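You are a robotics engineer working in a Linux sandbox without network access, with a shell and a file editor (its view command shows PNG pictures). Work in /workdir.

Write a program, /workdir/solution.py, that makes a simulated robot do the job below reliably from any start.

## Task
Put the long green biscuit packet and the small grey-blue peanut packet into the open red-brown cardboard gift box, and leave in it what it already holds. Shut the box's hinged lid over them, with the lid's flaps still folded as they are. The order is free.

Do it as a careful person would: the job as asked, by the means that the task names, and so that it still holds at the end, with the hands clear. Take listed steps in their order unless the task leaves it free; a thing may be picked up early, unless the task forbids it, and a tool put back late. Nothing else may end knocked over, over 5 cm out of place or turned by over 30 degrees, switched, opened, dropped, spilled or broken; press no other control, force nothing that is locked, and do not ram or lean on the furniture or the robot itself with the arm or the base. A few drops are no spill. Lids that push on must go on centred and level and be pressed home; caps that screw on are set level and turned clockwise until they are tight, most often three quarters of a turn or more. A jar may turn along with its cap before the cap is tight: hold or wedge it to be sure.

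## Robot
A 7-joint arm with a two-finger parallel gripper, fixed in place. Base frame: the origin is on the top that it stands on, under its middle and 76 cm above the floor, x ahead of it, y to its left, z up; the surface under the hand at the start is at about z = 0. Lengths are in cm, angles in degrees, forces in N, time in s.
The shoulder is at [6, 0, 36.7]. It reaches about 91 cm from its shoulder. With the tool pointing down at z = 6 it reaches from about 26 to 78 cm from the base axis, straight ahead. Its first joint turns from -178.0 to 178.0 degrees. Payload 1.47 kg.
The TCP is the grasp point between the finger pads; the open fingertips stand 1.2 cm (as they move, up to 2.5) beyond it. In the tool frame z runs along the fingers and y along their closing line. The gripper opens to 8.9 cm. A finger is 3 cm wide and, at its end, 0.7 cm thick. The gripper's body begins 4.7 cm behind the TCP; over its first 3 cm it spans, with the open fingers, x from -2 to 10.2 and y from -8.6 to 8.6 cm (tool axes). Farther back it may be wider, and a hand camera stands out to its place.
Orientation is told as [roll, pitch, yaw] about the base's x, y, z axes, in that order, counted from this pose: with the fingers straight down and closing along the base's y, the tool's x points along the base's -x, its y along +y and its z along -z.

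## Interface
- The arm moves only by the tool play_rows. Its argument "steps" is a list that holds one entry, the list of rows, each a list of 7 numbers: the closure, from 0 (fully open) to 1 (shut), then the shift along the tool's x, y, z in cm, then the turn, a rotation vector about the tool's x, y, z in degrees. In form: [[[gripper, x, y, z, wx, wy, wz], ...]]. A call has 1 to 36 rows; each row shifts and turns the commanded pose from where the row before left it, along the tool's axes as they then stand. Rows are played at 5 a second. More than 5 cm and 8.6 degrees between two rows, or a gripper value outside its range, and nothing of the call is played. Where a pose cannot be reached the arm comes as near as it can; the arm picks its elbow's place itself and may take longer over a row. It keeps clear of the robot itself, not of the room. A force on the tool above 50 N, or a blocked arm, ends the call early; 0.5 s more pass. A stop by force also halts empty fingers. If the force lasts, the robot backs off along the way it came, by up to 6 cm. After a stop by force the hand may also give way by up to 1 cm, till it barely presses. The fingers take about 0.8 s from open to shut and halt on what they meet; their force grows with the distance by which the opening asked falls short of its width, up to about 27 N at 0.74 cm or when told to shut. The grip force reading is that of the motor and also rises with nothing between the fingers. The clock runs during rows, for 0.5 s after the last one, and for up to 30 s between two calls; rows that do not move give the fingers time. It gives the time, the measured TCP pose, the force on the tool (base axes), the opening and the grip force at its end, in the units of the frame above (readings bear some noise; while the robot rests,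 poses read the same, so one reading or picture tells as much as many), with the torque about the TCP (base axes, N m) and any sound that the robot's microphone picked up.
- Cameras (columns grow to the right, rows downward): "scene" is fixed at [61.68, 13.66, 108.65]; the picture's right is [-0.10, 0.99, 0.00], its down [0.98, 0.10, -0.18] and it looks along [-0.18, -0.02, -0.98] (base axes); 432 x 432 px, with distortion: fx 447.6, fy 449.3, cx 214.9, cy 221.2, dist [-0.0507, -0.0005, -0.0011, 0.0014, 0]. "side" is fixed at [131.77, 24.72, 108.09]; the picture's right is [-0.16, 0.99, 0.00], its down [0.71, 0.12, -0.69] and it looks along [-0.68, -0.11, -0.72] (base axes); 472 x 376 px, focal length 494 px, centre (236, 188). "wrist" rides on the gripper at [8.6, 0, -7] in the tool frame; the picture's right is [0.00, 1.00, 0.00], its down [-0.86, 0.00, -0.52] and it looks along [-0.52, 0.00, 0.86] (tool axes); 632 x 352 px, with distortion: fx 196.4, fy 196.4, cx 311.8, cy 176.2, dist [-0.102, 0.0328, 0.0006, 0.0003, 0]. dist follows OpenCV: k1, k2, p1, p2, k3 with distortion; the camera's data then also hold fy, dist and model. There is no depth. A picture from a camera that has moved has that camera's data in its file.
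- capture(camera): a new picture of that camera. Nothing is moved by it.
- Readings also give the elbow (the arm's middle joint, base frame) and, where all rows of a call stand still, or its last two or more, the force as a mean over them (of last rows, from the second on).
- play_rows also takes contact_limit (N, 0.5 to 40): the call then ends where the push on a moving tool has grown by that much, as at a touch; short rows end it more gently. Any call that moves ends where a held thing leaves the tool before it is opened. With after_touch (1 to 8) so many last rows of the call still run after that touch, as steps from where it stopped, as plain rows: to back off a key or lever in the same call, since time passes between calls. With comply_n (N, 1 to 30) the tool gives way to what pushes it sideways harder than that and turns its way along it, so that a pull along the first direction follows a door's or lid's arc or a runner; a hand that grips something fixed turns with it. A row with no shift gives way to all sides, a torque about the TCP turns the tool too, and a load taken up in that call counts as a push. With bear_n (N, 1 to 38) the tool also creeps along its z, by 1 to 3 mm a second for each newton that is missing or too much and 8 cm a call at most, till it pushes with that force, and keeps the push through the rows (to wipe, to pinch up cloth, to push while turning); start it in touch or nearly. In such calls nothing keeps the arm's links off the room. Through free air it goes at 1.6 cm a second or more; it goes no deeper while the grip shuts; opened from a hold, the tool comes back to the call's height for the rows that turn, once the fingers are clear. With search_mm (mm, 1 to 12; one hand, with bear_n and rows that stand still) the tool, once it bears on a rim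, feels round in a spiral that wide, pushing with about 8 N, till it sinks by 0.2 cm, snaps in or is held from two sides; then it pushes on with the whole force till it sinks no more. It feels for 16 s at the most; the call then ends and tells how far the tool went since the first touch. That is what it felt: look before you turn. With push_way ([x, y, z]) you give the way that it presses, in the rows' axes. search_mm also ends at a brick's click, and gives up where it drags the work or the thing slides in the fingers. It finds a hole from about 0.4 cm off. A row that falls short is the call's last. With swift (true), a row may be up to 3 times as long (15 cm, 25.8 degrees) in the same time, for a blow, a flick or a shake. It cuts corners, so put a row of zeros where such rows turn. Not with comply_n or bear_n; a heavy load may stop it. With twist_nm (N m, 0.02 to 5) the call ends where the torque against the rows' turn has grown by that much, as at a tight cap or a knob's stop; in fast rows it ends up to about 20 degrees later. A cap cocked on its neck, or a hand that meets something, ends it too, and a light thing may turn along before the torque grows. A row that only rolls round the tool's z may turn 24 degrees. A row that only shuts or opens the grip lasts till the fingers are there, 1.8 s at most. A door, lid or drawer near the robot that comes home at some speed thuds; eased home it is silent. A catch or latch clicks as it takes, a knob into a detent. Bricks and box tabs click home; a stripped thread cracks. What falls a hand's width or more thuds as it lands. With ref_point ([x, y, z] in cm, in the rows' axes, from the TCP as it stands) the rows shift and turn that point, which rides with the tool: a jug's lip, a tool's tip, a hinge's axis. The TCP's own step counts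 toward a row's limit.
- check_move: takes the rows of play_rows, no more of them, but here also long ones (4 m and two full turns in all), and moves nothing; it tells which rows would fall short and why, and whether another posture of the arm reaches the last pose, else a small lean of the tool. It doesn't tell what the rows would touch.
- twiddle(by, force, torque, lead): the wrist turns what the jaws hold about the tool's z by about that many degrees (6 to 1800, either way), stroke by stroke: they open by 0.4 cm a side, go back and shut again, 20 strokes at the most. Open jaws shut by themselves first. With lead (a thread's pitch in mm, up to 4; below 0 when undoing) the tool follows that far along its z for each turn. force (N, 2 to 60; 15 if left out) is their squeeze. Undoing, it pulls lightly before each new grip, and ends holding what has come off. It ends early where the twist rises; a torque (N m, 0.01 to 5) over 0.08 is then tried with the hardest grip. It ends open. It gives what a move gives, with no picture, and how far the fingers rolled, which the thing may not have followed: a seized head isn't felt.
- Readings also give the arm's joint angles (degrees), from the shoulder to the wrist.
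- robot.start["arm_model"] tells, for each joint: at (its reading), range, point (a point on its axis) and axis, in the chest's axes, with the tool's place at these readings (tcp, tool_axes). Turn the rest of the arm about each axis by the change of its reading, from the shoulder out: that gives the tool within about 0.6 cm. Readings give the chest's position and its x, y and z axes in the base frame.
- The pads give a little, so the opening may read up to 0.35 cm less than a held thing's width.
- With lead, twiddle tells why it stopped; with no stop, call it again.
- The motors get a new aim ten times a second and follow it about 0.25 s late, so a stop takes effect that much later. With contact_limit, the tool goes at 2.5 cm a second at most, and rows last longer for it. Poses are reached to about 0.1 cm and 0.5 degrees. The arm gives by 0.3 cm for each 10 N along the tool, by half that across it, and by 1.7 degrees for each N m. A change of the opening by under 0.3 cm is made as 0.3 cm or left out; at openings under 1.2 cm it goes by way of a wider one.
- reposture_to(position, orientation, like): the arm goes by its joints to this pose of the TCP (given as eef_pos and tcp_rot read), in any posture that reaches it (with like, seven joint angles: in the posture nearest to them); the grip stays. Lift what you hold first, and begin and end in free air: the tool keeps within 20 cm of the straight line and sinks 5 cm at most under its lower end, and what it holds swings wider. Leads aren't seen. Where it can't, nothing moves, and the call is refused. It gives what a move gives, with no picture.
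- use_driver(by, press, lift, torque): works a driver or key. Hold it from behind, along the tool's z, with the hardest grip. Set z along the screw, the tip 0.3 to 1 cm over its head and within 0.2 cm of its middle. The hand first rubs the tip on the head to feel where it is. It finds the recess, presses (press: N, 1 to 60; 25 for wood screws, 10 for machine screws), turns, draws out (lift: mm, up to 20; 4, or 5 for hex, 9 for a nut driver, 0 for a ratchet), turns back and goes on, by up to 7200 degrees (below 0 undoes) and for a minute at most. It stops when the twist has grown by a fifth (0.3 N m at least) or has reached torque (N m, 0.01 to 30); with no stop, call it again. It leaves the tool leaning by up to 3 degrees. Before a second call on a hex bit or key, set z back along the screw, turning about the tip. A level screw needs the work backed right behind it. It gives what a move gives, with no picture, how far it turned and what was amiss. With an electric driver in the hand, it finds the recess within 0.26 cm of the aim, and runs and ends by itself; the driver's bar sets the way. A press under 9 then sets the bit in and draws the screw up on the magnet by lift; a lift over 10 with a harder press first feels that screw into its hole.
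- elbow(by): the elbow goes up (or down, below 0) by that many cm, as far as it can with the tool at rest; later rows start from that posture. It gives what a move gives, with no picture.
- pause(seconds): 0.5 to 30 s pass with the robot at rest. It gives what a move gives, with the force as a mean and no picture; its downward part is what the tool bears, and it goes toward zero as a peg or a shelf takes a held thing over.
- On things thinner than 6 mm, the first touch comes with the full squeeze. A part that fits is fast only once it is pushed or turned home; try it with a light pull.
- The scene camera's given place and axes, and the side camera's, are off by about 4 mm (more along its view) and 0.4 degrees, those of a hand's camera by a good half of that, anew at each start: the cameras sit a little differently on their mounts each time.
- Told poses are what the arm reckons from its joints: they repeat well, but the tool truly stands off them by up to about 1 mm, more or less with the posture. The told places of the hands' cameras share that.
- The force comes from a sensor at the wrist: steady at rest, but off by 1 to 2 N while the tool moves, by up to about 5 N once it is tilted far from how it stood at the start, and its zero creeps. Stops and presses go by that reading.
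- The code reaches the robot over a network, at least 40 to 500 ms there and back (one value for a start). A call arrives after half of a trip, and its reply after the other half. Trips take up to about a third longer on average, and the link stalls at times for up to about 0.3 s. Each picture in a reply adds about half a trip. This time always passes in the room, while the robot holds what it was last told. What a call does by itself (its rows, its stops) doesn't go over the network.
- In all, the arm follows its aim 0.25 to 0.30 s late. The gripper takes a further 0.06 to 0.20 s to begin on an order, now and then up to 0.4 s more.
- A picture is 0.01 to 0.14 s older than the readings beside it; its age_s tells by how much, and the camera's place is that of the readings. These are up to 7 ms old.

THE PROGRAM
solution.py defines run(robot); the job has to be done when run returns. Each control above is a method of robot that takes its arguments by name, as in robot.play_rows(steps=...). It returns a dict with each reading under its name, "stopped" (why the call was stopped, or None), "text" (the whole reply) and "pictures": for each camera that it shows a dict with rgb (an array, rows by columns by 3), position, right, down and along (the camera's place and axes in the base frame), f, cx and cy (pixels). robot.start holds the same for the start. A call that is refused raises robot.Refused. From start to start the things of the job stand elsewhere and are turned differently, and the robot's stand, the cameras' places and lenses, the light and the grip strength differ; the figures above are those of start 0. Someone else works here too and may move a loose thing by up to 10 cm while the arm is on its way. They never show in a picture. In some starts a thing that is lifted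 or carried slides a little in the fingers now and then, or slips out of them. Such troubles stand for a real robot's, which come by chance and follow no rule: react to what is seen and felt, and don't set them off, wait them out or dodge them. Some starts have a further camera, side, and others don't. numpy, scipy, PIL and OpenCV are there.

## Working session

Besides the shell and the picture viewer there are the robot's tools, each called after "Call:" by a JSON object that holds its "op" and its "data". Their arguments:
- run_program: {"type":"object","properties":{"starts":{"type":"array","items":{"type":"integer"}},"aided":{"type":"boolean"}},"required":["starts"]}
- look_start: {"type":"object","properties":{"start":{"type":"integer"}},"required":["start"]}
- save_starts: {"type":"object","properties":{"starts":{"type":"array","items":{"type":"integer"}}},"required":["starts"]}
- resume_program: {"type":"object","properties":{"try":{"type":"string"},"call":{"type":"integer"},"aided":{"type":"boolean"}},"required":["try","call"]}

Start 0 reads:
time_s: 0.0
eef_pos: [45.39, -9.13, 37.77]
tcp_rot: [0.0, 0.0, 0.0]
wrist_force: [0.0, 0.0, 0.0]
moment: [0.0, 0.0, 0.0]
finger_gap: 8.88
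finger_force: 0.0
joint angles: [-98.8, -47.4, 62.9, 120.2, 40.9, 87.2, 131.6]
elbow: [13.7, 19.0, 58.3]
chest position: [-0.01, -0.02, 36.71]
chest axes: [[1.0, 0.0, 0.0], [0.0, 1.0, 0.0], [0.0, 0.0, 1.0]]
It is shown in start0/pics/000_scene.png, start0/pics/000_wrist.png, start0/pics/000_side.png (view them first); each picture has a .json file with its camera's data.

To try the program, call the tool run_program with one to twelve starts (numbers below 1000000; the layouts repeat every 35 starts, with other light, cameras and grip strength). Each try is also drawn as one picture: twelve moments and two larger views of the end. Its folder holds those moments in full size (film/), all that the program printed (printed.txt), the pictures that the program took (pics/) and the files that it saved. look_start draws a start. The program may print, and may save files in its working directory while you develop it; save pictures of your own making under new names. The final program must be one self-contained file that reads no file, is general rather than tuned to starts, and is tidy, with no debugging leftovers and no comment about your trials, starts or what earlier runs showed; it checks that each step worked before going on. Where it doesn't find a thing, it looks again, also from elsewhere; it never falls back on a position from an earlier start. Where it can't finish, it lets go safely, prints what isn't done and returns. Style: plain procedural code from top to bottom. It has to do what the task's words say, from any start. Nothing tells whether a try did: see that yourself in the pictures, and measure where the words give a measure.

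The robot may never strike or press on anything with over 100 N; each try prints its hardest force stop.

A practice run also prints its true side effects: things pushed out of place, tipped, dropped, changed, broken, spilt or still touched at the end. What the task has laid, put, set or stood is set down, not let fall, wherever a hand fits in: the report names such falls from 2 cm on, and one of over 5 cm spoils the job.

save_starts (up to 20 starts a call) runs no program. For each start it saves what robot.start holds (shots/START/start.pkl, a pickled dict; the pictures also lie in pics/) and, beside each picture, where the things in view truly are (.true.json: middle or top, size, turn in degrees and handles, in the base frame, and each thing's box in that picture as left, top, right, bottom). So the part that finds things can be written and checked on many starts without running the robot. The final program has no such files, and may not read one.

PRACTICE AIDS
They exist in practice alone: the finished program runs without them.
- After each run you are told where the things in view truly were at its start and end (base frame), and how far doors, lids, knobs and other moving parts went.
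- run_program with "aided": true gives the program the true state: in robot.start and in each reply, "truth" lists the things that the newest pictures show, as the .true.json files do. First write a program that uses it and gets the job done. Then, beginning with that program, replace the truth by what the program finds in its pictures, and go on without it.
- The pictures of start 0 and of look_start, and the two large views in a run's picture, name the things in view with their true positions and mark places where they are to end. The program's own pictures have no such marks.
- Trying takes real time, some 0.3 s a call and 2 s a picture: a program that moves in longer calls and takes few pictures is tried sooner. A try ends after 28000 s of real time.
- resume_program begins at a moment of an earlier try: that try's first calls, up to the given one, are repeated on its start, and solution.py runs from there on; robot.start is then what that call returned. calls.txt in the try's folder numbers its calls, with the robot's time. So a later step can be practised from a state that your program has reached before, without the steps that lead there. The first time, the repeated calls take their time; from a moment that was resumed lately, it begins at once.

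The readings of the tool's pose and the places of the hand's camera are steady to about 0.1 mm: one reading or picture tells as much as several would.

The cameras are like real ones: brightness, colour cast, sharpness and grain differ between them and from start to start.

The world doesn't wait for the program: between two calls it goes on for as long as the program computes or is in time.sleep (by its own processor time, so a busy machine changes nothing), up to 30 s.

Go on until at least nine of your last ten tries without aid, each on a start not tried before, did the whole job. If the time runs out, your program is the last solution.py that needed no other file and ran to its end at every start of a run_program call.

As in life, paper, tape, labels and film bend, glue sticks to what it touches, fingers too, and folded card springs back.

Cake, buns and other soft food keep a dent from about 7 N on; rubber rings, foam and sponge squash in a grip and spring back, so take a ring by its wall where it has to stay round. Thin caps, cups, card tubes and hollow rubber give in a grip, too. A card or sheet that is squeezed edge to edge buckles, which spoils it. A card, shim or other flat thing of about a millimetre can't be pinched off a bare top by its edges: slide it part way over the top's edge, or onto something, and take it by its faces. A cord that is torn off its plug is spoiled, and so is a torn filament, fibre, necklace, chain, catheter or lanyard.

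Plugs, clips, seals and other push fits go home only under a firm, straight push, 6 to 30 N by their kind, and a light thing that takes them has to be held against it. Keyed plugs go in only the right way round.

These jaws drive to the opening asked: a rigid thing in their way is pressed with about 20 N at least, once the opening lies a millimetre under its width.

```bash
cd /workdir && ls -laR . | head -50 && cat start0/pics/*.json; nproc; free -g; python3 -V; python3 -c "import cv2, scipy, numpy; print(cv2.__version__, scipy.__version__, numpy.__version__)"
```

```text
.:
total 16
drwxr-xr-x  4 agent agent 4096 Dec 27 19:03 .
drwxr-xr-x 22 root  root  4096 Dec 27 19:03 ..
drwxr-xr-x  2 agent agent 4096 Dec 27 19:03 pics
drwxr-xr-x  3 agent agent 4096 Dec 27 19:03 start0

./pics:
total 8
drwxr-xr-x 2 agent agent 4096 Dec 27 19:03 .
drwxr-xr-x 4 agent agent 4096 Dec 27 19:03 ..

./start0:
total 12
drwxr-xr-x 3 agent agent 4096 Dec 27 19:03 .
drwxr-xr-x 4 agent agent 4096 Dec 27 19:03 ..
drwxr-xr-x 2 agent agent 4096 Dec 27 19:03 pics

./start0/pics:
total 980
drwxr-xr-x 2 agent agent   4096 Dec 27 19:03 .
drwxr-xr-x 3 agent agent   4096 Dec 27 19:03 ..
-rw-r--r-- 1 agent agent    276 Jan  1  1970 000_scene.json
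-rw-r--r-- 1 agent agent 319529 Jan  1  1970 000_scene.png
-rw-r--r-- 1 agent agent    197 Jan  1  1970 000_side.json
-rw-r--r-- 1 agent agent 334239 Jan  1  1970 000_side.png
-rw-r--r-- 1 agent agent    268 Jan  1  1970 000_wrist.json
-rw-r--r-- 1 agent agent 322841 Jan  1  1970 000_wrist.png
{"position": [61.68, 13.66, 108.65], "right": [-0.1012, 0.9949, 0.0], "down": [0.9792, 0.0996, -0.1767], "along": [-0.1758, -0.0179, -0.9843], "f": 447.6, "cx": 214.9, "cy": 221.2, "fy": 449.3, "dist": [-0.0507, -0.0005, -0.0011, 0.0014, 0], "model": "radial", "age_s": 0.093}{"position": [131.77, 24.72, 108.09], "right": [-0.1629, 0.9866, 0.0], "down": [0.7137, 0.1179, -0.6905], "along": [-0.6812, -0.1125, -0.7234], "f": 494.1, "cx": 236.0, "cy": 188.0, "age_s": 0.096}{"position": [36.81, -9.08, 44.79], "right": [0.0003, 1.0, -0.0], "down": [0.8562, -0.0001, 0.5168], "along": [0.5168, -0.0002, -0.8561], "f": 196.4, "cx": 311.8, "cy": 176.2, "fy": 196.4, "dist": [-0.102, 0.0328, 0.0006, 0.0003, 0], "model": "radial", "age_s": 0.067}2
               total        used        free      shared  buff/cache   available
Mem:               3           0           3           0           0           3
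Swap:              0           0           0
Python 3.13.15
4.12.0 1.16.1 2.3.5
```

View /workdir/start0/pics/000_scene.png

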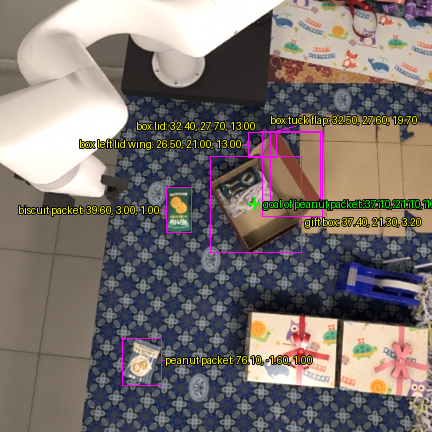

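View /workdir/start0/pics/000_wrist.png

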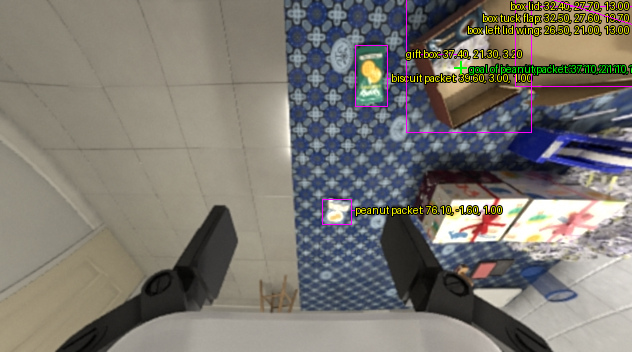

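View /workdir/start0/pics/000_side.png

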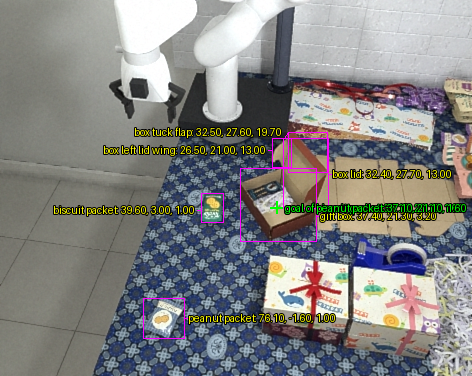

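Call:
{"op": "save_starts", "data": {"starts": [0,1,2,3,4,5,6,7,8,9,10,11,12,13,14,15,16,17,18,19]}}

```text
shots/0: start.pkl, pics/000_scene.true.json, pics/000_wrist.true.json, pics/000_side.true.json
shots/1: start.pkl, pics/000_scene.true.json, pics/000_wrist.true.json, pics/000_side.true.json
shots/2: start.pkl, pics/000_scene.true.json, pics/000_wrist.true.json, pics/000_side.true.json
shots/3: start.pkl, pics/000_scene.true.json, pics/000_wrist.true.json, pics/000_side.true.json
shots/4: start.pkl, pics/000_scene.true.json, pics/000_wrist.true.json, pics/000_side.true.json
shots/5: start.pkl, pics/000_scene.true.json, pics/000_wrist.true.json, pics/000_side.true.json
shots/6: start.pkl, pics/000_scene.true.json, pics/000_wrist.true.json, pics/000_side.true.json
shots/7: start.pkl, pics/000_scene.true.json, pics/000_wrist.true.json, pics/000_side.true.json
shots/8: start.pkl, pics/000_scene.true.json, pics/000_wrist.true.json, pics/000_side.true.json
shots/9: start.pkl, pics/000_scene.true.json, pics/000_wrist.true.json, pics/000_side.true.json
shots/10: start.pkl, pics/000_scene.true.json, pics/000_wrist.true.json, pics/000_side.true.json
shots/11: start.pkl, pics/000_scene.true.json, pics/000_wrist.true.json, pics/000_side.true.json
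shots/12: start.pkl, pics/000_scene.true.json, pics/000_wrist.true.json, pics/000_side.true.json
shots/13: start.pkl, pics/000_scene.true.json, pics/000_wrist.true.json, pics/000_side.true.json
shots/14: start.pkl, pics/000_scene.true.json, pics/000_wrist.true.json, pics/000_side.true.json
shots/15: start.pkl, pics/000_scene.true.json, pics/000_wrist.true.json, pics/000_side.true.json
shots/16: start.pkl, pics/000_scene.true.json, pics/000_wrist.true.json, pics/000_side.true.json
shots/17: start.pkl, pics/000_scene.true.json, pics/000_wrist.true.json, pics/000_side.true.json
shots/18: start.pkl, pics/000_scene.true.json, pics/000_wrist.true.json, pics/000_side.true.json
shots/19: start.pkl, pics/000_scene.true.json, pics/000_wrist.true.json, pics/000_side.true.json
```

Call:
{"op": "save_starts", "data": {"starts": [20,21,22,23,24,25,26,27,28,29,30,31,32,33,34,35,36,37,38,39]}}

```text
shots/20: start.pkl, pics/000_scene.true.json, pics/000_wrist.true.json, pics/000_side.true.json
shots/21: start.pkl, pics/000_scene.true.json, pics/000_wrist.true.json, pics/000_side.true.json
shots/22: start.pkl, pics/000_scene.true.json, pics/000_wrist.true.json, pics/000_side.true.json
shots/23: start.pkl, pics/000_scene.true.json, pics/000_wrist.true.json, pics/000_side.true.json
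shots/24: start.pkl, pics/000_scene.true.json, pics/000_wrist.true.json, pics/000_side.true.json
shots/25: start.pkl, pics/000_scene.true.json, pics/000_wrist.true.json, pics/000_side.true.json
shots/26: start.pkl, pics/000_scene.true.json, pics/000_wrist.true.json, pics/000_side.true.json
shots/27: start.pkl, pics/000_scene.true.json, pics/000_wrist.true.json, pics/000_side.true.json
shots/28: start.pkl, pics/000_scene.true.json, pics/000_wrist.true.json, pics/000_side.true.json
shots/29: start.pkl, pics/000_scene.true.json, pics/000_wrist.true.json, pics/000_side.true.json
shots/30: start.pkl, pics/000_scene.true.json, pics/000_wrist.true.json, pics/000_side.true.json
shots/31: start.pkl, pics/000_scene.true.json, pics/000_wrist.true.json, pics/000_side.true.json
shots/32: start.pkl, pics/000_scene.true.json, pics/000_wrist.true.json, pics/000_side.true.json
shots/33: start.pkl, pics/000_scene.true.json, pics/000_wrist.true.json, pics/000_side.true.json
shots/34: start.pkl, pics/000_scene.true.json, pics/000_wrist.true.json, pics/000_side.true.json
shots/35: start.pkl, pics/000_scene.true.json, pics/000_wrist.true.json, pics/000_side.true.json
shots/36: start.pkl, pics/000_scene.true.json, pics/000_wrist.true.json, pics/000_side.true.json
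shots/37: start.pkl, pics/000_scene.true.json, pics/000_wrist.true.json, pics/000_side.true.json
shots/38: start.pkl, pics/000_scene.true.json, pics/000_wrist.true.json, pics/000_side.true.json
shots/39: start.pkl, pics/000_scene.true.json, pics/000_wrist.true.json, pics/000_side.true.json
```

```bash
cd /workdir && ls -R shots/0 shots/1; cat shots/0/pics/000_scene.true.json; echo; cat shots/1/pics/000_scene.true.json; python3 -c "
import pickle
d=pickle.load(open('shots/0/start.pkl','rb'))
for k,v in d.items():
    if k=='pictures':
        for c,p in v.items(): print(c,{a:(b if a!='rgb' else b.shape) for a,b in p.items()})
    else: print(k,repr(v))
"
```

```text
shots/0:
pics
start.pkl

shots/0/pics:
000_scene.json
000_scene.png
000_scene.true.json
000_side.json
000_side.png
000_side.true.json
000_wrist.json
000_wrist.png
000_wrist.true.json

shots/1:
pics
start.pkl

shots/1/pics:
000_scene.json
000_scene.png
000_scene.true.json
000_side.json
000_side.png
000_side.true.json
000_wrist.json
000_wrist.png
000_wrist.true.json
{"time_s": 0.0, "things": [{"name": "biscuit packet", "centre": [39.6, 3.0, 1.0], "size": [5.6, 11.2, 2.0], "yaw": -84.0, "tilt": 0, "foot_top_z": [0.0, 2.0], "box": [166, 187, 191, 232]}, {"name": "gift box", "centre": [37.4, 21.3, 3.2], "size": [19.1, 14.0, 6.3], "yaw": 35.0, "tilt": 0, "foot_top_z": [0.0, 6.3], "box": [210, 156, 301, 252]}, {"name": "peanut packet", "centre": [76.1, -1.6, 1.0], "size": [6.6, 9.2, 2.0], "yaw": -102.0, "tilt": 0, "foot_top_z": [0.0, 2.0], "box": [122, 338, 161, 385]}, {"name": "box lid", "centre": [32.4, 27.7, 13.0], "handles": [[31.8, 28.5, 18.8]], "moves": "turns", "axis": [0.82, 0.58, 0.0], "pivot": [33.1, 26.7, 6.3], "now": -10.0, "shut_open": [90.0, -90.0], "box": [262, 131, 322, 216]}, {"name": "box tuck flap",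 "centre": [32.5, 27.6, 19.7], "moves": "turns", "axis": [0.82, 0.58, 0.0], "pivot": [31.8, 28.6, 19.6], "now": 102.0, "shut_open": [90.0, 0.0], "box": [270, 132, 320, 203]}, {"name": "box left lid wing", "centre": [26.5, 21.0, 13.0], "moves": "turns", "axis": [-0.1, 0.14, 0.98], "pivot": [27.5, 19.9, -6.5], "now": 88.0, "shut_open": [90.0, 0.0], "box": [248, 132, 276, 157]}]}
{"time_s": 0.0, "things": [{"name": "biscuit packet", "centre": [81.1, 5.4, 1.0], "size": [5.6, 11.2, 2.0], "yaw": -150.0, "tilt": 0, "foot_top_z": [0.0, 2.0], "box": [201, 315, 245, 343]}, {"name": "gift box", "centre": [72.8, -16.1, 3.2], "size": [19.1, 14.0, 6.3], "yaw": 138.0, "tilt": 0, "foot_top_z": [0.0, 6.3], "box": [114, 225, 203, 307]}, {"name": "peanut packet", "centre": [25.9, 6.2, 1.0], "size": [6.6, 9.2, 2.0], "yaw": -21.0, "tilt": 0, "foot_top_z": [0.0, 2.0], "box": [282, 127, 322, 163]}, {"name": "box lid", "centre": [67.7, -22.4, 13.0], "handles": [[67.0, -23.1, 18.8]], "moves": "turns", "axis": [-0.75, 0.66, 0.0], "pivot": [68.5, -21.4, 6.3], "now": -10.0, "shut_open": [90.0, -90.0], "box": [101, 204, 176, 254]}, {"name": "box right lid wing", "centre": [62.6, -15.1, 13.0], "moves": "turns", "axis": [0.12, 0.13, -0.98], "pivot": [63.7, -14.1, -6.5], "now": 88.0, "shut_open": [90.0, 0.0], "box": [169, 205, 182, 234]}]}stopped None
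text 'time_s: 0.0\neef_pos: [45.39, -9.13, 37.77]\ntcp_rot: [0.0, 0.0, 0.0]\nwrist_force: [0.0, 0.0, 0.0]\nmoment: [0.0, 0.0, 0.0]\nfinger_gap: 8.88\nfinger_force: 0.0\njoint angles: [-98.8, -47.4, 62.9, 120.2, 40.9, 87.2, 131.6]\nelbow: [13.7, 19.0, 58.3]\nchest position: [-0.01, -0.02, 36.71]\nchest axes: [[1.0, 0.0, 0.0], [0.0, 1.0, 0.0], [0.0, 0.0, 1.0]]'
time_s 0.0
eef_pos [45.39, -9.13, 37.77]
tcp_rot [0.0, 0.0, 0.0]
wrist_force [0.0, 0.0, 0.0]
moment [0.0, 0.0, 0.0]
finger_gap 8.88
finger_force 0.0
joint angles [-98.8, -47.4, 62.9, 120.2, 40.9, 87.2, 131.6]
elbow [13.7, 19.0, 58.3]
chest position [-0.01, -0.02, 36.71]
chest axes [[1.0, 0.0, 0.0], [0.0, 1.0, 0.0], [0.0, 0.0, 1.0]]
scene {'position': array([ 61.68,  13.66, 108.65]), 'right': array([-0.1012,  0.9949,  0.    ]), 'down': array([ 0.9792,  0.0996, -0.1767]), 'along': array([-0.1758, -0.0179, -0.9843]), 'f': 447.6, 'cx': 214.9, 'cy': 221.2, 'fy': 449.3, 'dist': array([-0.0507, -0.0005, -0.0011,  0.0014,  0.    ]), 'model': 'radial', 'age_s': 0.093, 'rgb': (432, 432, 3)}
wrist {'position': array([36.81, -9.08, 44.79]), 'right': array([ 3.e-04,  1.e+00, -0.e+00]), 'down': array([ 8.562e-01, -1.000e-04,  5.168e-01]), 'along': array([ 5.168e-01, -2.000e-04, -8.561e-01]), 'f': 196.4, 'cx': 311.8, 'cy': 176.2, 'fy': 196.4, 'dist': array([-0.102 ,  0.0328,  0.0006,  0.0003,  0.    ]), 'model': 'radial', 'age_s': 0.067, 'rgb': (352, 632, 3)}
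side {'position': array([131.77,  24.72, 108.09]), 'right': array([-0.1629,  0.9866,  0.    ]), 'down': array([ 0.7137,  0.1179, -0.6905]), 'along': array([-0.6812, -0.1125, -0.7234]), 'f': 494.1, 'cx': 236.0, 'cy': 188.0, 'age_s': 0.096, 'rgb': (376, 472, 3)}
arm_model {'at': [-98.8, -47.4, 62.86, 120.15, 40.93, 87.18, 131.55], 'range': [[-175.0, 175.0], [-116.0, 118.0], [-175.0, 175.0], [-3.0, 181.0], [-175.0, 175.0], [-95.0, 178.0], [-175.0, 175.0]], 'point': [[6.0, 0.0, 0.0], [6.0, 0.0, 0.0], [9.3, 21.31, 19.84], [13.67, 19.0, 21.6], [40.37, -3.43, 25.74], [40.37, -3.43, 25.74], [45.41, -9.12, 16.04]], 'axis': [[0.0, 0.0, 1.0], [0.9882, -0.153, 0.0], [0.1126, 0.7274, 0.6769], [0.543, 0.5255, -0.655], [0.663, -0.7469, -0.0496], [0.7478, 0.6639, -0.0008], [-0.0009, -0.0002, -1.0]], 'slides': [False, False, False, False, False, False, False], 'tcp': [45.39, -9.12, 1.06], 'tool_axes': [[-1.0, -0.0007, 0.0009], [-0.0007, 1.0, -0.0002], [-0.0009, -0.0002, -1.0]]}
```

```bash
cd /workdir && cat > summ.py <<'E'
import json,pickle,numpy as np,cv2
for s in range(40):
    T={}
    for c in ['scene','wrist','side']:
        for t in json.load(open(f'shots/{s}/pics/000_{c}.true.json'))['things']: T[t['name']]=t
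    d=pickle.load(open(f'shots/{s}/start.pkl','rb'))
    o=f'{s:2d} '
    for n in ['gift box','biscuit packet','peanut packet']:
        t=T.get(n)
        o+=f"| {t['centre']} {t['yaw']} {t['size'] if n=='gift box' else ''} " if t else '| none '
    o+=f" lid {T['box lid']['now']} eef {d['eef_pos']} {d['tcp_rot']} {list(d['pictures'])} {[k for k in T if k not in ['gift box','biscuit packet','peanut packet','box lid','box tuck flap','box left lid wing','box right lid wing']]}"
    print(o)
    print('     ',d['pictures']['scene']['position'],d['pictures']['scene']['along'],d['pictures']['scene']['f'],d['pictures']['wrist']['f'],d['pictures']['side']['position'],d['chest position'])
E
python3 summ.py
python3 - <<'E'
import cv2,numpy as np
for k in range(4):
    ims=[cv2.imread(f'/workdir/shots/{s}/pics/000_scene.png') for s in range(k*12,min(40,k*12+12))]
    while len(ims)<12: ims.append(ims[0]*0)
    ims=[cv2.putText(cv2.resize(i,(432,432)),str(k*12+j),(5,25),0,.8,(0,0,255),2) for j,i in enumerate(ims)]
    cv2.imwrite(f'/workdir/pics/m{k}.png',np.vstack([np.hstack(ims[i*4:i*4+4]) for i in range(3)]))
E
```

```text
 0 | [37.4, 21.3, 3.2] 35.0 [19.1, 14.0, 6.3] | [39.6, 3.0, 1.0] -84.0  | [76.1, -1.6, 1.0] -102.0   lid -10.0 eef [45.39, -9.13, 37.77] [0.0, 0.0, 0.0] ['scene', 'wrist', 'side'] []
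      [ 61.68  13.66 108.65] [-0.1758 -0.0179 -0.9843] 447.6 196.4 [131.77  24.72 108.09] [-0.01, -0.02, 36.71]
 1 | [72.8, -16.1, 3.2] 138.0 [19.1, 14.0, 6.3] | [81.1, 5.4, 1.0] -150.0  | [25.9, 6.2, 1.0] -21.0   lid -10.0 eef [37.44, 11.48, 38.98] [0.0, 0.0, -0.1] ['scene', 'wrist', 'side'] []
      [ 90.45   7.29 143.98] [-0.2348 -0.0994 -0.9669] 552.2 196.4 [60.79 57.38 90.78] [0.0, 0.0, 36.7]
 2 | [42.8, 17.5, 3.2] 158.0 [19.1, 14.0, 6.3] | [37.4, 48.0, 1.0] 161.0  | [21.1, 27.9, 1.0] 167.0   lid -10.0 eef [46.19, 10.04, 42.34] [0.0, 0.0, 0.1] ['scene', 'wrist', 'side'] ['wafer bar', 'handful of shredded paper', 'upper blank right front tab', 'gift with a red bow']
      [ 13.36  -5.32 101.57] [ 0.1622  0.324  -0.932 ] 477.3 196.4 [-12.11  61.3   83.16] [-0.02, 0.0, 36.69]
 3 | [38.3, -71.6, 3.2] -32.0 [19.1, 14.0, 6.3] | [44.8, -50.5, 1.0] 43.0  | [20.4, -11.8, 1.0] 151.0   lid -10.1 eef [-0.77, -45.52, 41.35] [0.0, 0.0, 0.1] ['scene', 'wrist', 'side'] ['gift with a red bow', 'gift with a pink bow', 'maroon gift', 'gift with a pink knot', 'tape roll', 'tape dispenser']
      [ 23.34 -20.12 115.84] [ 0.0729 -0.2287 -0.9708] 422.4 196.4 [ 98.98 -62.31  74.61] [0.0, 0.01, 36.7]
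 4 | [69.8, 41.5, 3.2] -124.0 [19.1, 14.0, 6.3] | [44.5, 58.8, 1.0] 144.0  | [30.6, 18.2, 1.0] 164.0   lid -10.0 eef [40.91, 7.34, 38.7] [0.1, 0.0, 0.0] ['scene', 'wrist', 'side'] ['gift with a red bow', 'maroon gift', 'gift with a pink bow', 'gift with a pink knot']
      [ 21.04  57.19 104.52] [ 0.2133 -0.3022 -0.9291] 356.5 196.4 [124.42  53.29 109.7 ] [-0.0, -0.0, 36.69]
 5 | [43.4, 8.5, 3.2] -173.0 [19.1, 14.0, 6.3] | [41.3, 48.9, 1.0] 53.0  | [27.9, 24.3, 1.0] -10.0   lid -10.0 eef [45.26, -9.76, 35.95] [0.0, 0.0, 0.1] ['scene', 'wrist', 'side'] ['gift with a red bow', 'piece of tape', 'gift with a pink bow', 'tape roll', 'maroon gift', 'tape dispenser', 'gift with a pink knot', 'wafer bar', 'handful of shredded paper']
      [ 47.37  37.94 107.4 ] [-0.1177 -0.1525 -0.9813] 511.6 196.4 [ 88.88 -10.8   86.43] [-0.01, 0.0, 36.71]
 6 | [59.2, 32.1, 3.2] 47.0 [19.1, 14.0, 6.3] | [52.8, 53.3, 1.0] -77.0  | [28.9, 34.2, 1.0] 117.0   lid -10.0 eef [37.74, 10.4, 37.67] [0.0, 0.0, 0.0] ['scene', 'wrist', 'side'] ['gift with a red bow', 'piece of tape', 'upper blank right front tab', 'lower blank right front tab', 'wafer bar', 'maroon gift', 'upper blank front wall']
      [ 57.37   9.7  103.38] [-0.1969  0.192  -0.9614] 454.7 196.4 [108.85   4.51  68.38] [-0.0, 0.01, 36.69]
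 7 | [47.6, 31.8, 3.2] 60.0 [19.1, 14.0, 6.3] | [63.4, 58.1, 1.0] -68.0  | [28.4, 25.2, 1.0] -94.0   lid -10.0 eef [26.57, 26.89, 36.01] [0.0, 0.0, 0.0] ['scene', 'wrist', 'side'] ['wafer bar', 'handful of shredded paper']
      [ 58.92   6.99 108.12] [-0.2045  0.2473 -0.9471] 384.0 196.4 [-23.72  47.05  81.12] [0.01, 0.02, 36.7]
 8 | [44.7, -11.5, 3.2] -44.0 [19.1, 14.0, 6.3] | [68.2, -9.4, 1.0] -72.0  | [24.1, 5.7, 1.0] 103.0   lid -10.0 eef [38.49, 12.6, 40.58] [0.0, 0.0, -0.1] ['scene', 'wrist', 'side'] ['wafer bar', 'handful of shredded paper']
      [ 39.66 -25.84 107.6 ] [ 0.0325  0.1819 -0.9828] 502.0 196.4 [ 96.69 -14.3   85.87] [0.01, 0.01, 36.69]
 9 | [45.9, -12.8, 3.2] 76.0 [19.1, 14.0, 6.3] | [80.2, 9.2, 1.0] -136.0  | [22.3, -7.1, 1.0] -24.0   lid -10.0 eef [45.19, 25.76, 42.14] [0.0, -0.1, 0.0] ['scene', 'wrist', 'side'] []
      [ -1.81 -26.33 142.55] [ 0.3108  0.2165 -0.9255] 552.2 196.4 [ -3.07 -68.84  69.99] [0.01, 0.0, 36.72]
10 | [66.0, -20.8, 3.2] -73.0 [19.1, 14.0, 6.3] | [79.0, 7.4, 1.0] 6.0  | [30.5, 4.4, 1.0] -71.0   lid -10.0 eef [38.54, -6.88, 42.53] [0.0, 0.0, 0.0] ['scene', 'wrist', 'side'] ['gift with a red bow']
      [ 25.66 -39.17 146.45] [ 0.2322  0.2701 -0.9344] 552.2 196.4 [97.29 -0.48 99.24] [0.01, -0.01, 36.7]
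11 | [39.9, 9.2, 3.2] -42.0 [19.1, 14.0, 6.3] | [41.8, 45.6, 1.0] 142.0  | [20.3, 26.0, 1.0] -29.0   lid -10.0 eef [41.98, 32.97, 36.36] [0.0, 0.0, 0.1] ['scene', 'wrist', 'side'] ['wafer bar', 'handful of shredded paper']
      [  0.58  30.35 101.14] [ 0.3409 -0.1155 -0.933 ] 452.8 196.4 [95.71 20.86 81.17] [-0.02, 0.01, 36.7]
12 | [33.1, 17.2, 3.2] -140.0 [19.1, 14.0, 6.3] | [42.8, 47.3, 1.0] -171.0  | [26.4, 39.5, 1.0] -104.0   lid -10.0 eef [8.12, 51.05, 33.01] [0.1, 0.0, 0.0] ['scene', 'wrist', 'side'] []
      [ 35.    59.56 102.47] [-0.0922 -0.3901 -0.9162] 394.4 196.4 [87.51 12.69 77.  ] [-0.03, -0.02, 36.7]
13 | [45.3, 21.7, 3.2] -73.0 [19.1, 14.0, 6.3] | [57.2, 43.2, 1.0] 7.0  | [26.0, 33.1, 1.0] -134.0   lid -10.0 eef [41.78, 11.4, 33.06] [0.0, 0.0, 0.0] ['scene', 'wrist', 'side'] ['wafer bar', 'handful of shredded paper', 'upper blank right front tab', 'lower blank right front tab', 'gift with a red bow', 'upper blank front wall', 'lower blank front wall', 'lower blank right wall', 'maroon gift']
      [11.97 28.08 98.9 ] [ 0.2794 -0.0377 -0.9594] 423.9 196.4 [80.49 50.31 88.71] [0.01, 0.02, 36.71]
14 | [58.9, 29.8, 3.2] -63.0 [19.1, 14.0, 6.3] | [58.5, 59.6, 1.0] -24.0  | [23.1, 26.8, 1.0] -101.0   lid -10.0 eef [8.58, 37.41, 32.06] [-0.1, 0.0, 0.0] ['scene', 'wrist', 'side'] []
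      [ 49.45   1.32 107.5 ] [-0.137   0.295  -0.9456] 374.0 196.4 [101.33  28.97  88.94] [0.0, 0.01, 36.72]
15 | [43.5, 14.9, 3.2] 66.0 [19.1, 14.0, 6.3] | [44.3, 54.5, 1.0] 83.0  | [25.7, 24.2, 1.0] -173.0   lid -10.0 eef [44.33, 29.71, 32.12] [0.0, 0.1, 0.0] ['scene', 'wrist', 'side'] ['wafer bar', 'handful of shredded paper', 'upper blank front wall', 'lower blank front wall', 'upper blank left front tab', 'lower blank right front tab', 'lower blank left front tab', 'upper blank right front tab']
      [  8.53  45.24 104.26] [ 0.296  -0.2395 -0.9247] 414.8 196.4 [98.92 31.66 85.34] [-0.01, 0.01, 36.71]
16 | [64.9, 33.7, 3.2] 47.0 [19.1, 14.0, 6.3] | [54.0, 60.9, 1.0] 111.0  | [34.1, 38.0, 1.0] -180.0   lid -10.0 eef [22.84, 33.78, 33.5] [0.1, 0.0, 0.0] ['scene', 'wrist', 'side'] []
      [ 32.72  36.15 107.76] [ 0.1944  0.0223 -0.9807] 552.2 196.4 [98.56 12.96 89.1 ] [-0.03, -0.0, 36.71]
17 | [48.8, 22.0, 3.2] 37.0 [19.1, 14.0, 6.3] | [34.3, 26.5, 1.0] -44.0  | [26.5, 16.8, 1.0] -40.0   lid -10.0 eef [30.8, 40.94, 34.91] [0.0, 0.0, 0.1] ['scene', 'wrist', 'side'] ['wafer bar', 'handful of shredded paper']
      [ 50.84  26.89 131.45] [-0.132  -0.091  -0.9871] 552.2 196.4 [65.31 66.92 68.25] [-0.0, -0.0, 36.69]
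18 | [52.7, 34.0, 3.2] 155.0 [19.1, 14.0, 6.3] | [46.8, 59.5, 1.0] -109.0  | [35.5, 51.2, 1.0] 138.0   lid -10.0 eef [46.07, -2.25, 40.93] [0.0, 0.0, 0.0] ['scene', 'wrist', 'side'] ['gift with a red bow', 'gift with a pink bow', 'maroon gift', 'gift with a pink knot', 'piece of tape']
      [ 48.64  56.22 105.07] [-0.1321 -0.2448 -0.9605] 423.4 196.4 [105.29  55.84  79.1 ] [-0.01, -0.0, 36.71]
19 | [32.2, -63.0, 3.2] -132.0 [19.1, 14.0, 6.3] | [27.4, -41.5, 1.0] -20.0  | [7.5, -20.5, 1.0] -94.0   lid -10.0 eef [32.53, -26.34, 32.64] [0.0, 0.0, -0.1] ['scene', 'wrist', 'side'] ['wafer bar']
      [-14.2  -14.9  106.01] [ 0.3759 -0.1974 -0.9054] 363.7 196.4 [-44.69 -63.94  84.09] [0.02, -0.0, 36.71]
20 | [9.1, -40.5, 3.2] 162.0 [19.1, 14.0, 6.3] | [48.7, -42.5, 1.0] -170.0  | [11.1, -17.7, 1.0] -96.0   lid -10.0 eef [31.36, -27.48, 39.51] [-0.1, 0.1, 0.1] ['scene', 'wrist', 'side'] ['wafer bar', 'handful of shredded paper']
      [ -8.18 -14.14 108.81] [ 0.2549 -0.2572 -0.9321] 503.7 196.4 [-43.13 -59.15  85.41] [0.0, 0.01, 36.69]
21 | [58.9, 36.3, 3.2] 33.0 [19.1, 14.0, 6.3] | [66.7, 55.2, 1.0] 94.0  | [25.2, 16.2, 1.0] -77.0   lid -10.0 eef [26.95, 38.52, 32.08] [0.0, 0.0, 0.0] ['scene', 'wrist', 'side'] ['wafer bar', 'handful of shredded paper']
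      [ 54.5   14.96 113.95] [-0.0782  0.186  -0.9794] 505.7 196.4 [116.09  45.42  74.44] [-0.0, -0.01, 36.7]
22 | [51.1, 31.5, 3.2] -89.0 [19.1, 14.0, 6.3] | [47.7, 56.5, 1.0] 132.0  | [17.2, 28.4, 1.0] -103.0   lid -10.0 eef [42.9, 28.49, 33.42] [0.1, -0.1, 0.1] ['scene', 'wrist', 'side'] ['wafer bar', 'handful of shredded paper', 'lower blank right front tab', 'upper blank right front tab', 'upper blank front wall', 'lower blank front wall']
      [ 28.85  56.46 142.69] [ 0.001  -0.1707 -0.9853] 522.7 196.4 [25.66 84.22 89.62] [-0.0, -0.01, 36.7]
23 | [80.7, -19.5, 3.2] -89.0 [19.1, 14.0, 6.3] | [85.4, -1.1, 1.0] -159.0  | [33.8, -4.8, 1.0] 151.0   lid -10.0 eef [44.72, -22.57, 41.75] [0.0, 0.0, -0.1] ['scene', 'wrist', 'side'] ['gift with a red bow', 'maroon gift', 'gift with a pink bow']
      [ 65.28  17.21 109.69] [-0.0087 -0.267  -0.9637] 430.7 196.4 [ 56.58  87.01 103.74] [-0.01, -0.01, 36.7]
24 | [47.0, 30.7, 3.2] 51.0 [19.1, 14.0, 6.3] | [57.0, 53.0, 1.0] -165.0  | [18.0, 21.6, 1.0] 166.0   lid -10.0 eef [9.7, 49.31, 38.77] [0.0, 0.0, 0.1] ['scene', 'wrist', 'side'] []
      [ 47.84   9.2  106.48] [-0.1378  0.3347 -0.9322] 531.8 196.4 [117.39   8.79 105.41] [0.01, -0.01, 36.69]
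25 | [45.3, 18.5, 3.2] 161.0 [19.1, 14.0, 6.3] | [52.2, 41.9, 1.0] 139.0  | [27.7, 28.3, 1.0] 12.0   lid -10.0 eef [39.08, 17.03, 34.92] [-0.1, 0.0, 0.0] ['scene', 'wrist', 'side'] ['wafer bar', 'handful of shredded paper', 'lower blank right front tab', 'upper blank right front tab', 'gift with a red bow', 'upper blank front wall', 'lower blank front wall']
      [ 46.33  64.82 130.67] [-0.1376 -0.3468 -0.9278] 550.3 196.4 [108.46  20.81  64.48] [-0.0, -0.0, 36.7]
26 | [84.3, -17.4, 3.2] 172.0 [19.1, 14.0, 6.3] | [88.4, 3.9, 1.0] 74.0  | [35.2, 6.4, 1.0] 4.0   lid -10.0 eef [47.67, 5.66, 37.12] [0.0, 0.0, -0.1] ['scene', 'wrist', 'side'] []
      [ 60.16  16.59 113.14] [-0.0873 -0.2124 -0.9733] 326.8 196.4 [ 82.68 -58.62  95.68] [-0.01, 0.0, 36.69]
27 | [52.5, 19.4, 3.2] -106.0 [19.1, 14.0, 6.3] | [55.1, 62.9, 1.0] -31.0  | [20.7, 26.4, 1.0] -141.0   lid -10.0 eef [14.47, 51.24, 37.12] [0.0, 0.0, 0.0] ['scene', 'wrist', 'side'] []
      [ 40.36  43.48 113.78] [-0.0103 -0.1006 -0.9949] 393.8 196.4 [ -5.35 100.01  67.12] [-0.01, 0.0, 36.69]
28 | [69.3, -18.3, 3.2] -73.0 [19.1, 14.0, 6.3] | [86.7, -4.6, 1.0] 90.0  | [19.9, 8.8, 1.0] -133.0   lid -10.0 eef [45.84, -6.63, 41.38] [0.0, 0.0, 0.0] ['scene', 'wrist', 'side'] ['wafer bar']
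      [ 63.5  -36.21 113.99] [-0.0693  0.3108 -0.9479] 467.5 196.4 [29.85 99.87 99.4 ] [-0.01, 0.0, 36.71]
29 | [37.5, 13.2, 3.2] 133.0 [19.1, 14.0, 6.3] | [55.1, 41.7, 1.0] -86.0  | [20.9, 6.6, 1.0] -154.0   lid -10.0 eef [45.64, -7.97, 34.72] [0.0, -0.1, 0.0] ['scene', 'wrist', 'side'] ['gift with a red bow', 'piece of tape', 'gift with a pink bow', 'tape roll', 'maroon gift', 'tape dispenser', 'gift with a pink knot', 'wafer bar', 'handful of shredded paper']
      [ 45.54  44.13 107.9 ] [-0.0804 -0.2217 -0.9718] 482.3 196.4 [-9.15 73.92 69.67] [-0.01, -0.0, 36.7]
30 | [27.3, -54.2, 3.2] -116.0 [19.1, 14.0, 6.3] | [46.5, -33.9, 1.0] -62.0  | [15.6, -15.1, 1.0] -101.0   lid -10.0 eef [31.66, -40.15, 32.21] [0.0, 0.0, 0.0] ['scene', 'wrist', 'side'] ['wafer bar', 'handful of shredded paper', 'upper blank front wall', 'lower blank front wall', 'lower blank right front tab', 'upper blank left front tab', 'upper blank right front tab']
      [-12.6  -41.28 103.04] [ 0.4279  0.0431 -0.9028] 538.0 196.4 [88.97 -4.25 65.69] [0.02, -0.0, 36.71]
31 | [46.4, 22.8, 3.2] -132.0 [19.1, 14.0, 6.3] | [51.9, 41.4, 1.0] 133.0  | [22.2, 32.5, 1.0] -48.0   lid -10.0 eef [26.43, 25.41, 32.64] [0.0, 0.0, 0.0] ['scene', 'wrist', 'side'] ['wafer bar', 'handful of shredded paper', 'gift with a red bow']
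      [49.69 52.45 96.66] [-0.1671 -0.3265 -0.9303] 442.4 196.4 [-7.04 74.16 70.61] [0.0, -0.0, 36.68]
32 | [52.9, -16.3, 3.2] 9.0 [19.1, 14.0, 6.3] | [67.2, 5.0, 1.0] 6.0  | [29.9, 5.6, 1.0] -160.0   lid -10.0 eef [43.63, 15.63, 34.37] [0.0, -0.1, 0.0] ['scene', 'wrist', 'side'] []
      [ 21.02  15.28 141.09] [ 0.1406 -0.1057 -0.9844] 552.2 196.4 [ 93.97 -20.08  86.35] [-0.02, -0.01, 36.69]
33 | [44.5, 18.0, 3.2] -44.0 [19.1, 14.0, 6.3] | [50.6, 55.7, 1.0] 76.0  | [20.3, 32.7, 1.0] -14.0   lid -10.0 eef [36.98, 27.82, 37.47] [0.0, 0.0, 0.0] ['scene', 'wrist', 'side'] ['wafer bar', 'handful of shredded paper']
      [ 28.88   0.72 141.99] [-0.0182  0.2201 -0.9753] 552.2 196.4 [ 52.22 -25.41  90.92] [-0.0, -0.01, 36.68]
34 | [48.2, 26.4, 3.2] 142.0 [19.1, 14.0, 6.3] | [33.8, 47.1, 1.0] -143.0  | [19.7, 7.5, 1.0] -96.0   lid -10.0 eef [27.63, 39.01, 32.18] [0.0, 0.0, 0.0] ['scene', 'wrist', 'side'] ['handful of shredded paper', 'wafer bar']
      [ 54.67 -17.46 137.48] [-0.2431  0.2605 -0.9344] 552.2 196.4 [87.34  6.99 83.38] [0.01, 0.01, 36.69]
35 | [37.4, 21.3, 3.2] 35.0 [19.1, 14.0, 6.3] | [39.6, 3.0, 1.0] -84.0  | [76.1, -1.6, 1.0] -102.0   lid -10.0 eef [41.93, -21.5, 40.33] [0.0, 0.0, 0.0] ['scene', 'wrist', 'side'] []
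      [ 70.37  26.39 104.03] [-0.3029 -0.198  -0.9322] 436.8 196.4 [ 83.04 -38.37  88.38] [-0.0, 0.01, 36.71]
36 | [72.8, -16.1, 3.2] 138.0 [19.1, 14.0, 6.3] | [81.1, 5.4, 1.0] -150.0  | [25.9, 6.2, 1.0] -21.0   lid -10.0 eef [47.52, 24.37, 41.7] [0.0, 0.0, 0.0] ['scene', 'wrist', 'side'] []
      [ 22.28 -18.79 112.36] [ 0.3284  0.1358 -0.9347] 511.3 196.4 [109.02  16.25  87.68] [0.0, -0.01, 36.71]
37 | [42.8, 17.5, 3.2] 158.0 [19.1, 14.0, 6.3] | [37.4, 48.0, 1.0] 161.0  | [21.1, 27.9, 1.0] 167.0   lid -10.0 eef [45.55, 8.38, 35.73] [0.0, 0.0, 0.0] ['scene', 'wrist', 'side'] ['wafer bar', 'handful of shredded paper', 'upper blank right front tab', 'lower blank right front tab', 'gift with a red bow', 'upper blank front wall', 'lower blank front wall', 'lower blank right wall', 'upper blank right wall']
      [ 19.24  45.5  103.42] [ 0.0466 -0.2833 -0.9579] 425.3 196.4 [-28.21  64.29  63.94] [-0.0, 0.0, 36.7]
38 | [38.3, -71.6, 3.2] -32.0 [19.1, 14.0, 6.3] | [44.8, -50.5, 1.0] 43.0  | [20.4, -11.8, 1.0] 151.0   lid -10.1 eef [12.27, -51.94, 32.82] [-0.1, 0.0, 0.0] ['scene', 'wrist', 'side'] ['gift with a red bow', 'piece of tape', 'maroon gift', 'gift with a pink bow', 'tape roll', 'upper blank right front tab', 'lower blank right front tab', 'tape dispenser', 'gift with a pink knot', 'wafer bar']
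      [ 53.01 -22.5  111.38] [-0.2614 -0.2114 -0.9418] 459.6 196.4 [ 26.85 -92.6  100.31] [-0.0, -0.01, 36.71]
39 | [69.8, 41.5, 3.2] -124.0 [19.1, 14.0, 6.3] | [44.5, 58.8, 1.0] 144.0  | [30.6, 18.2, 1.0] 164.0   lid -10.0 eef [43.47, 26.08, 34.17] [0.0, 0.0, 0.0] ['scene', 'wrist', 'side'] ['gift with a red bow', 'maroon gift']
      [ 43.95  56.17 106.95] [ 0.0946 -0.2758 -0.9566] 301.0 196.4 [-11.38  77.21  76.83] [0.01, 0.0, 36.7]
```

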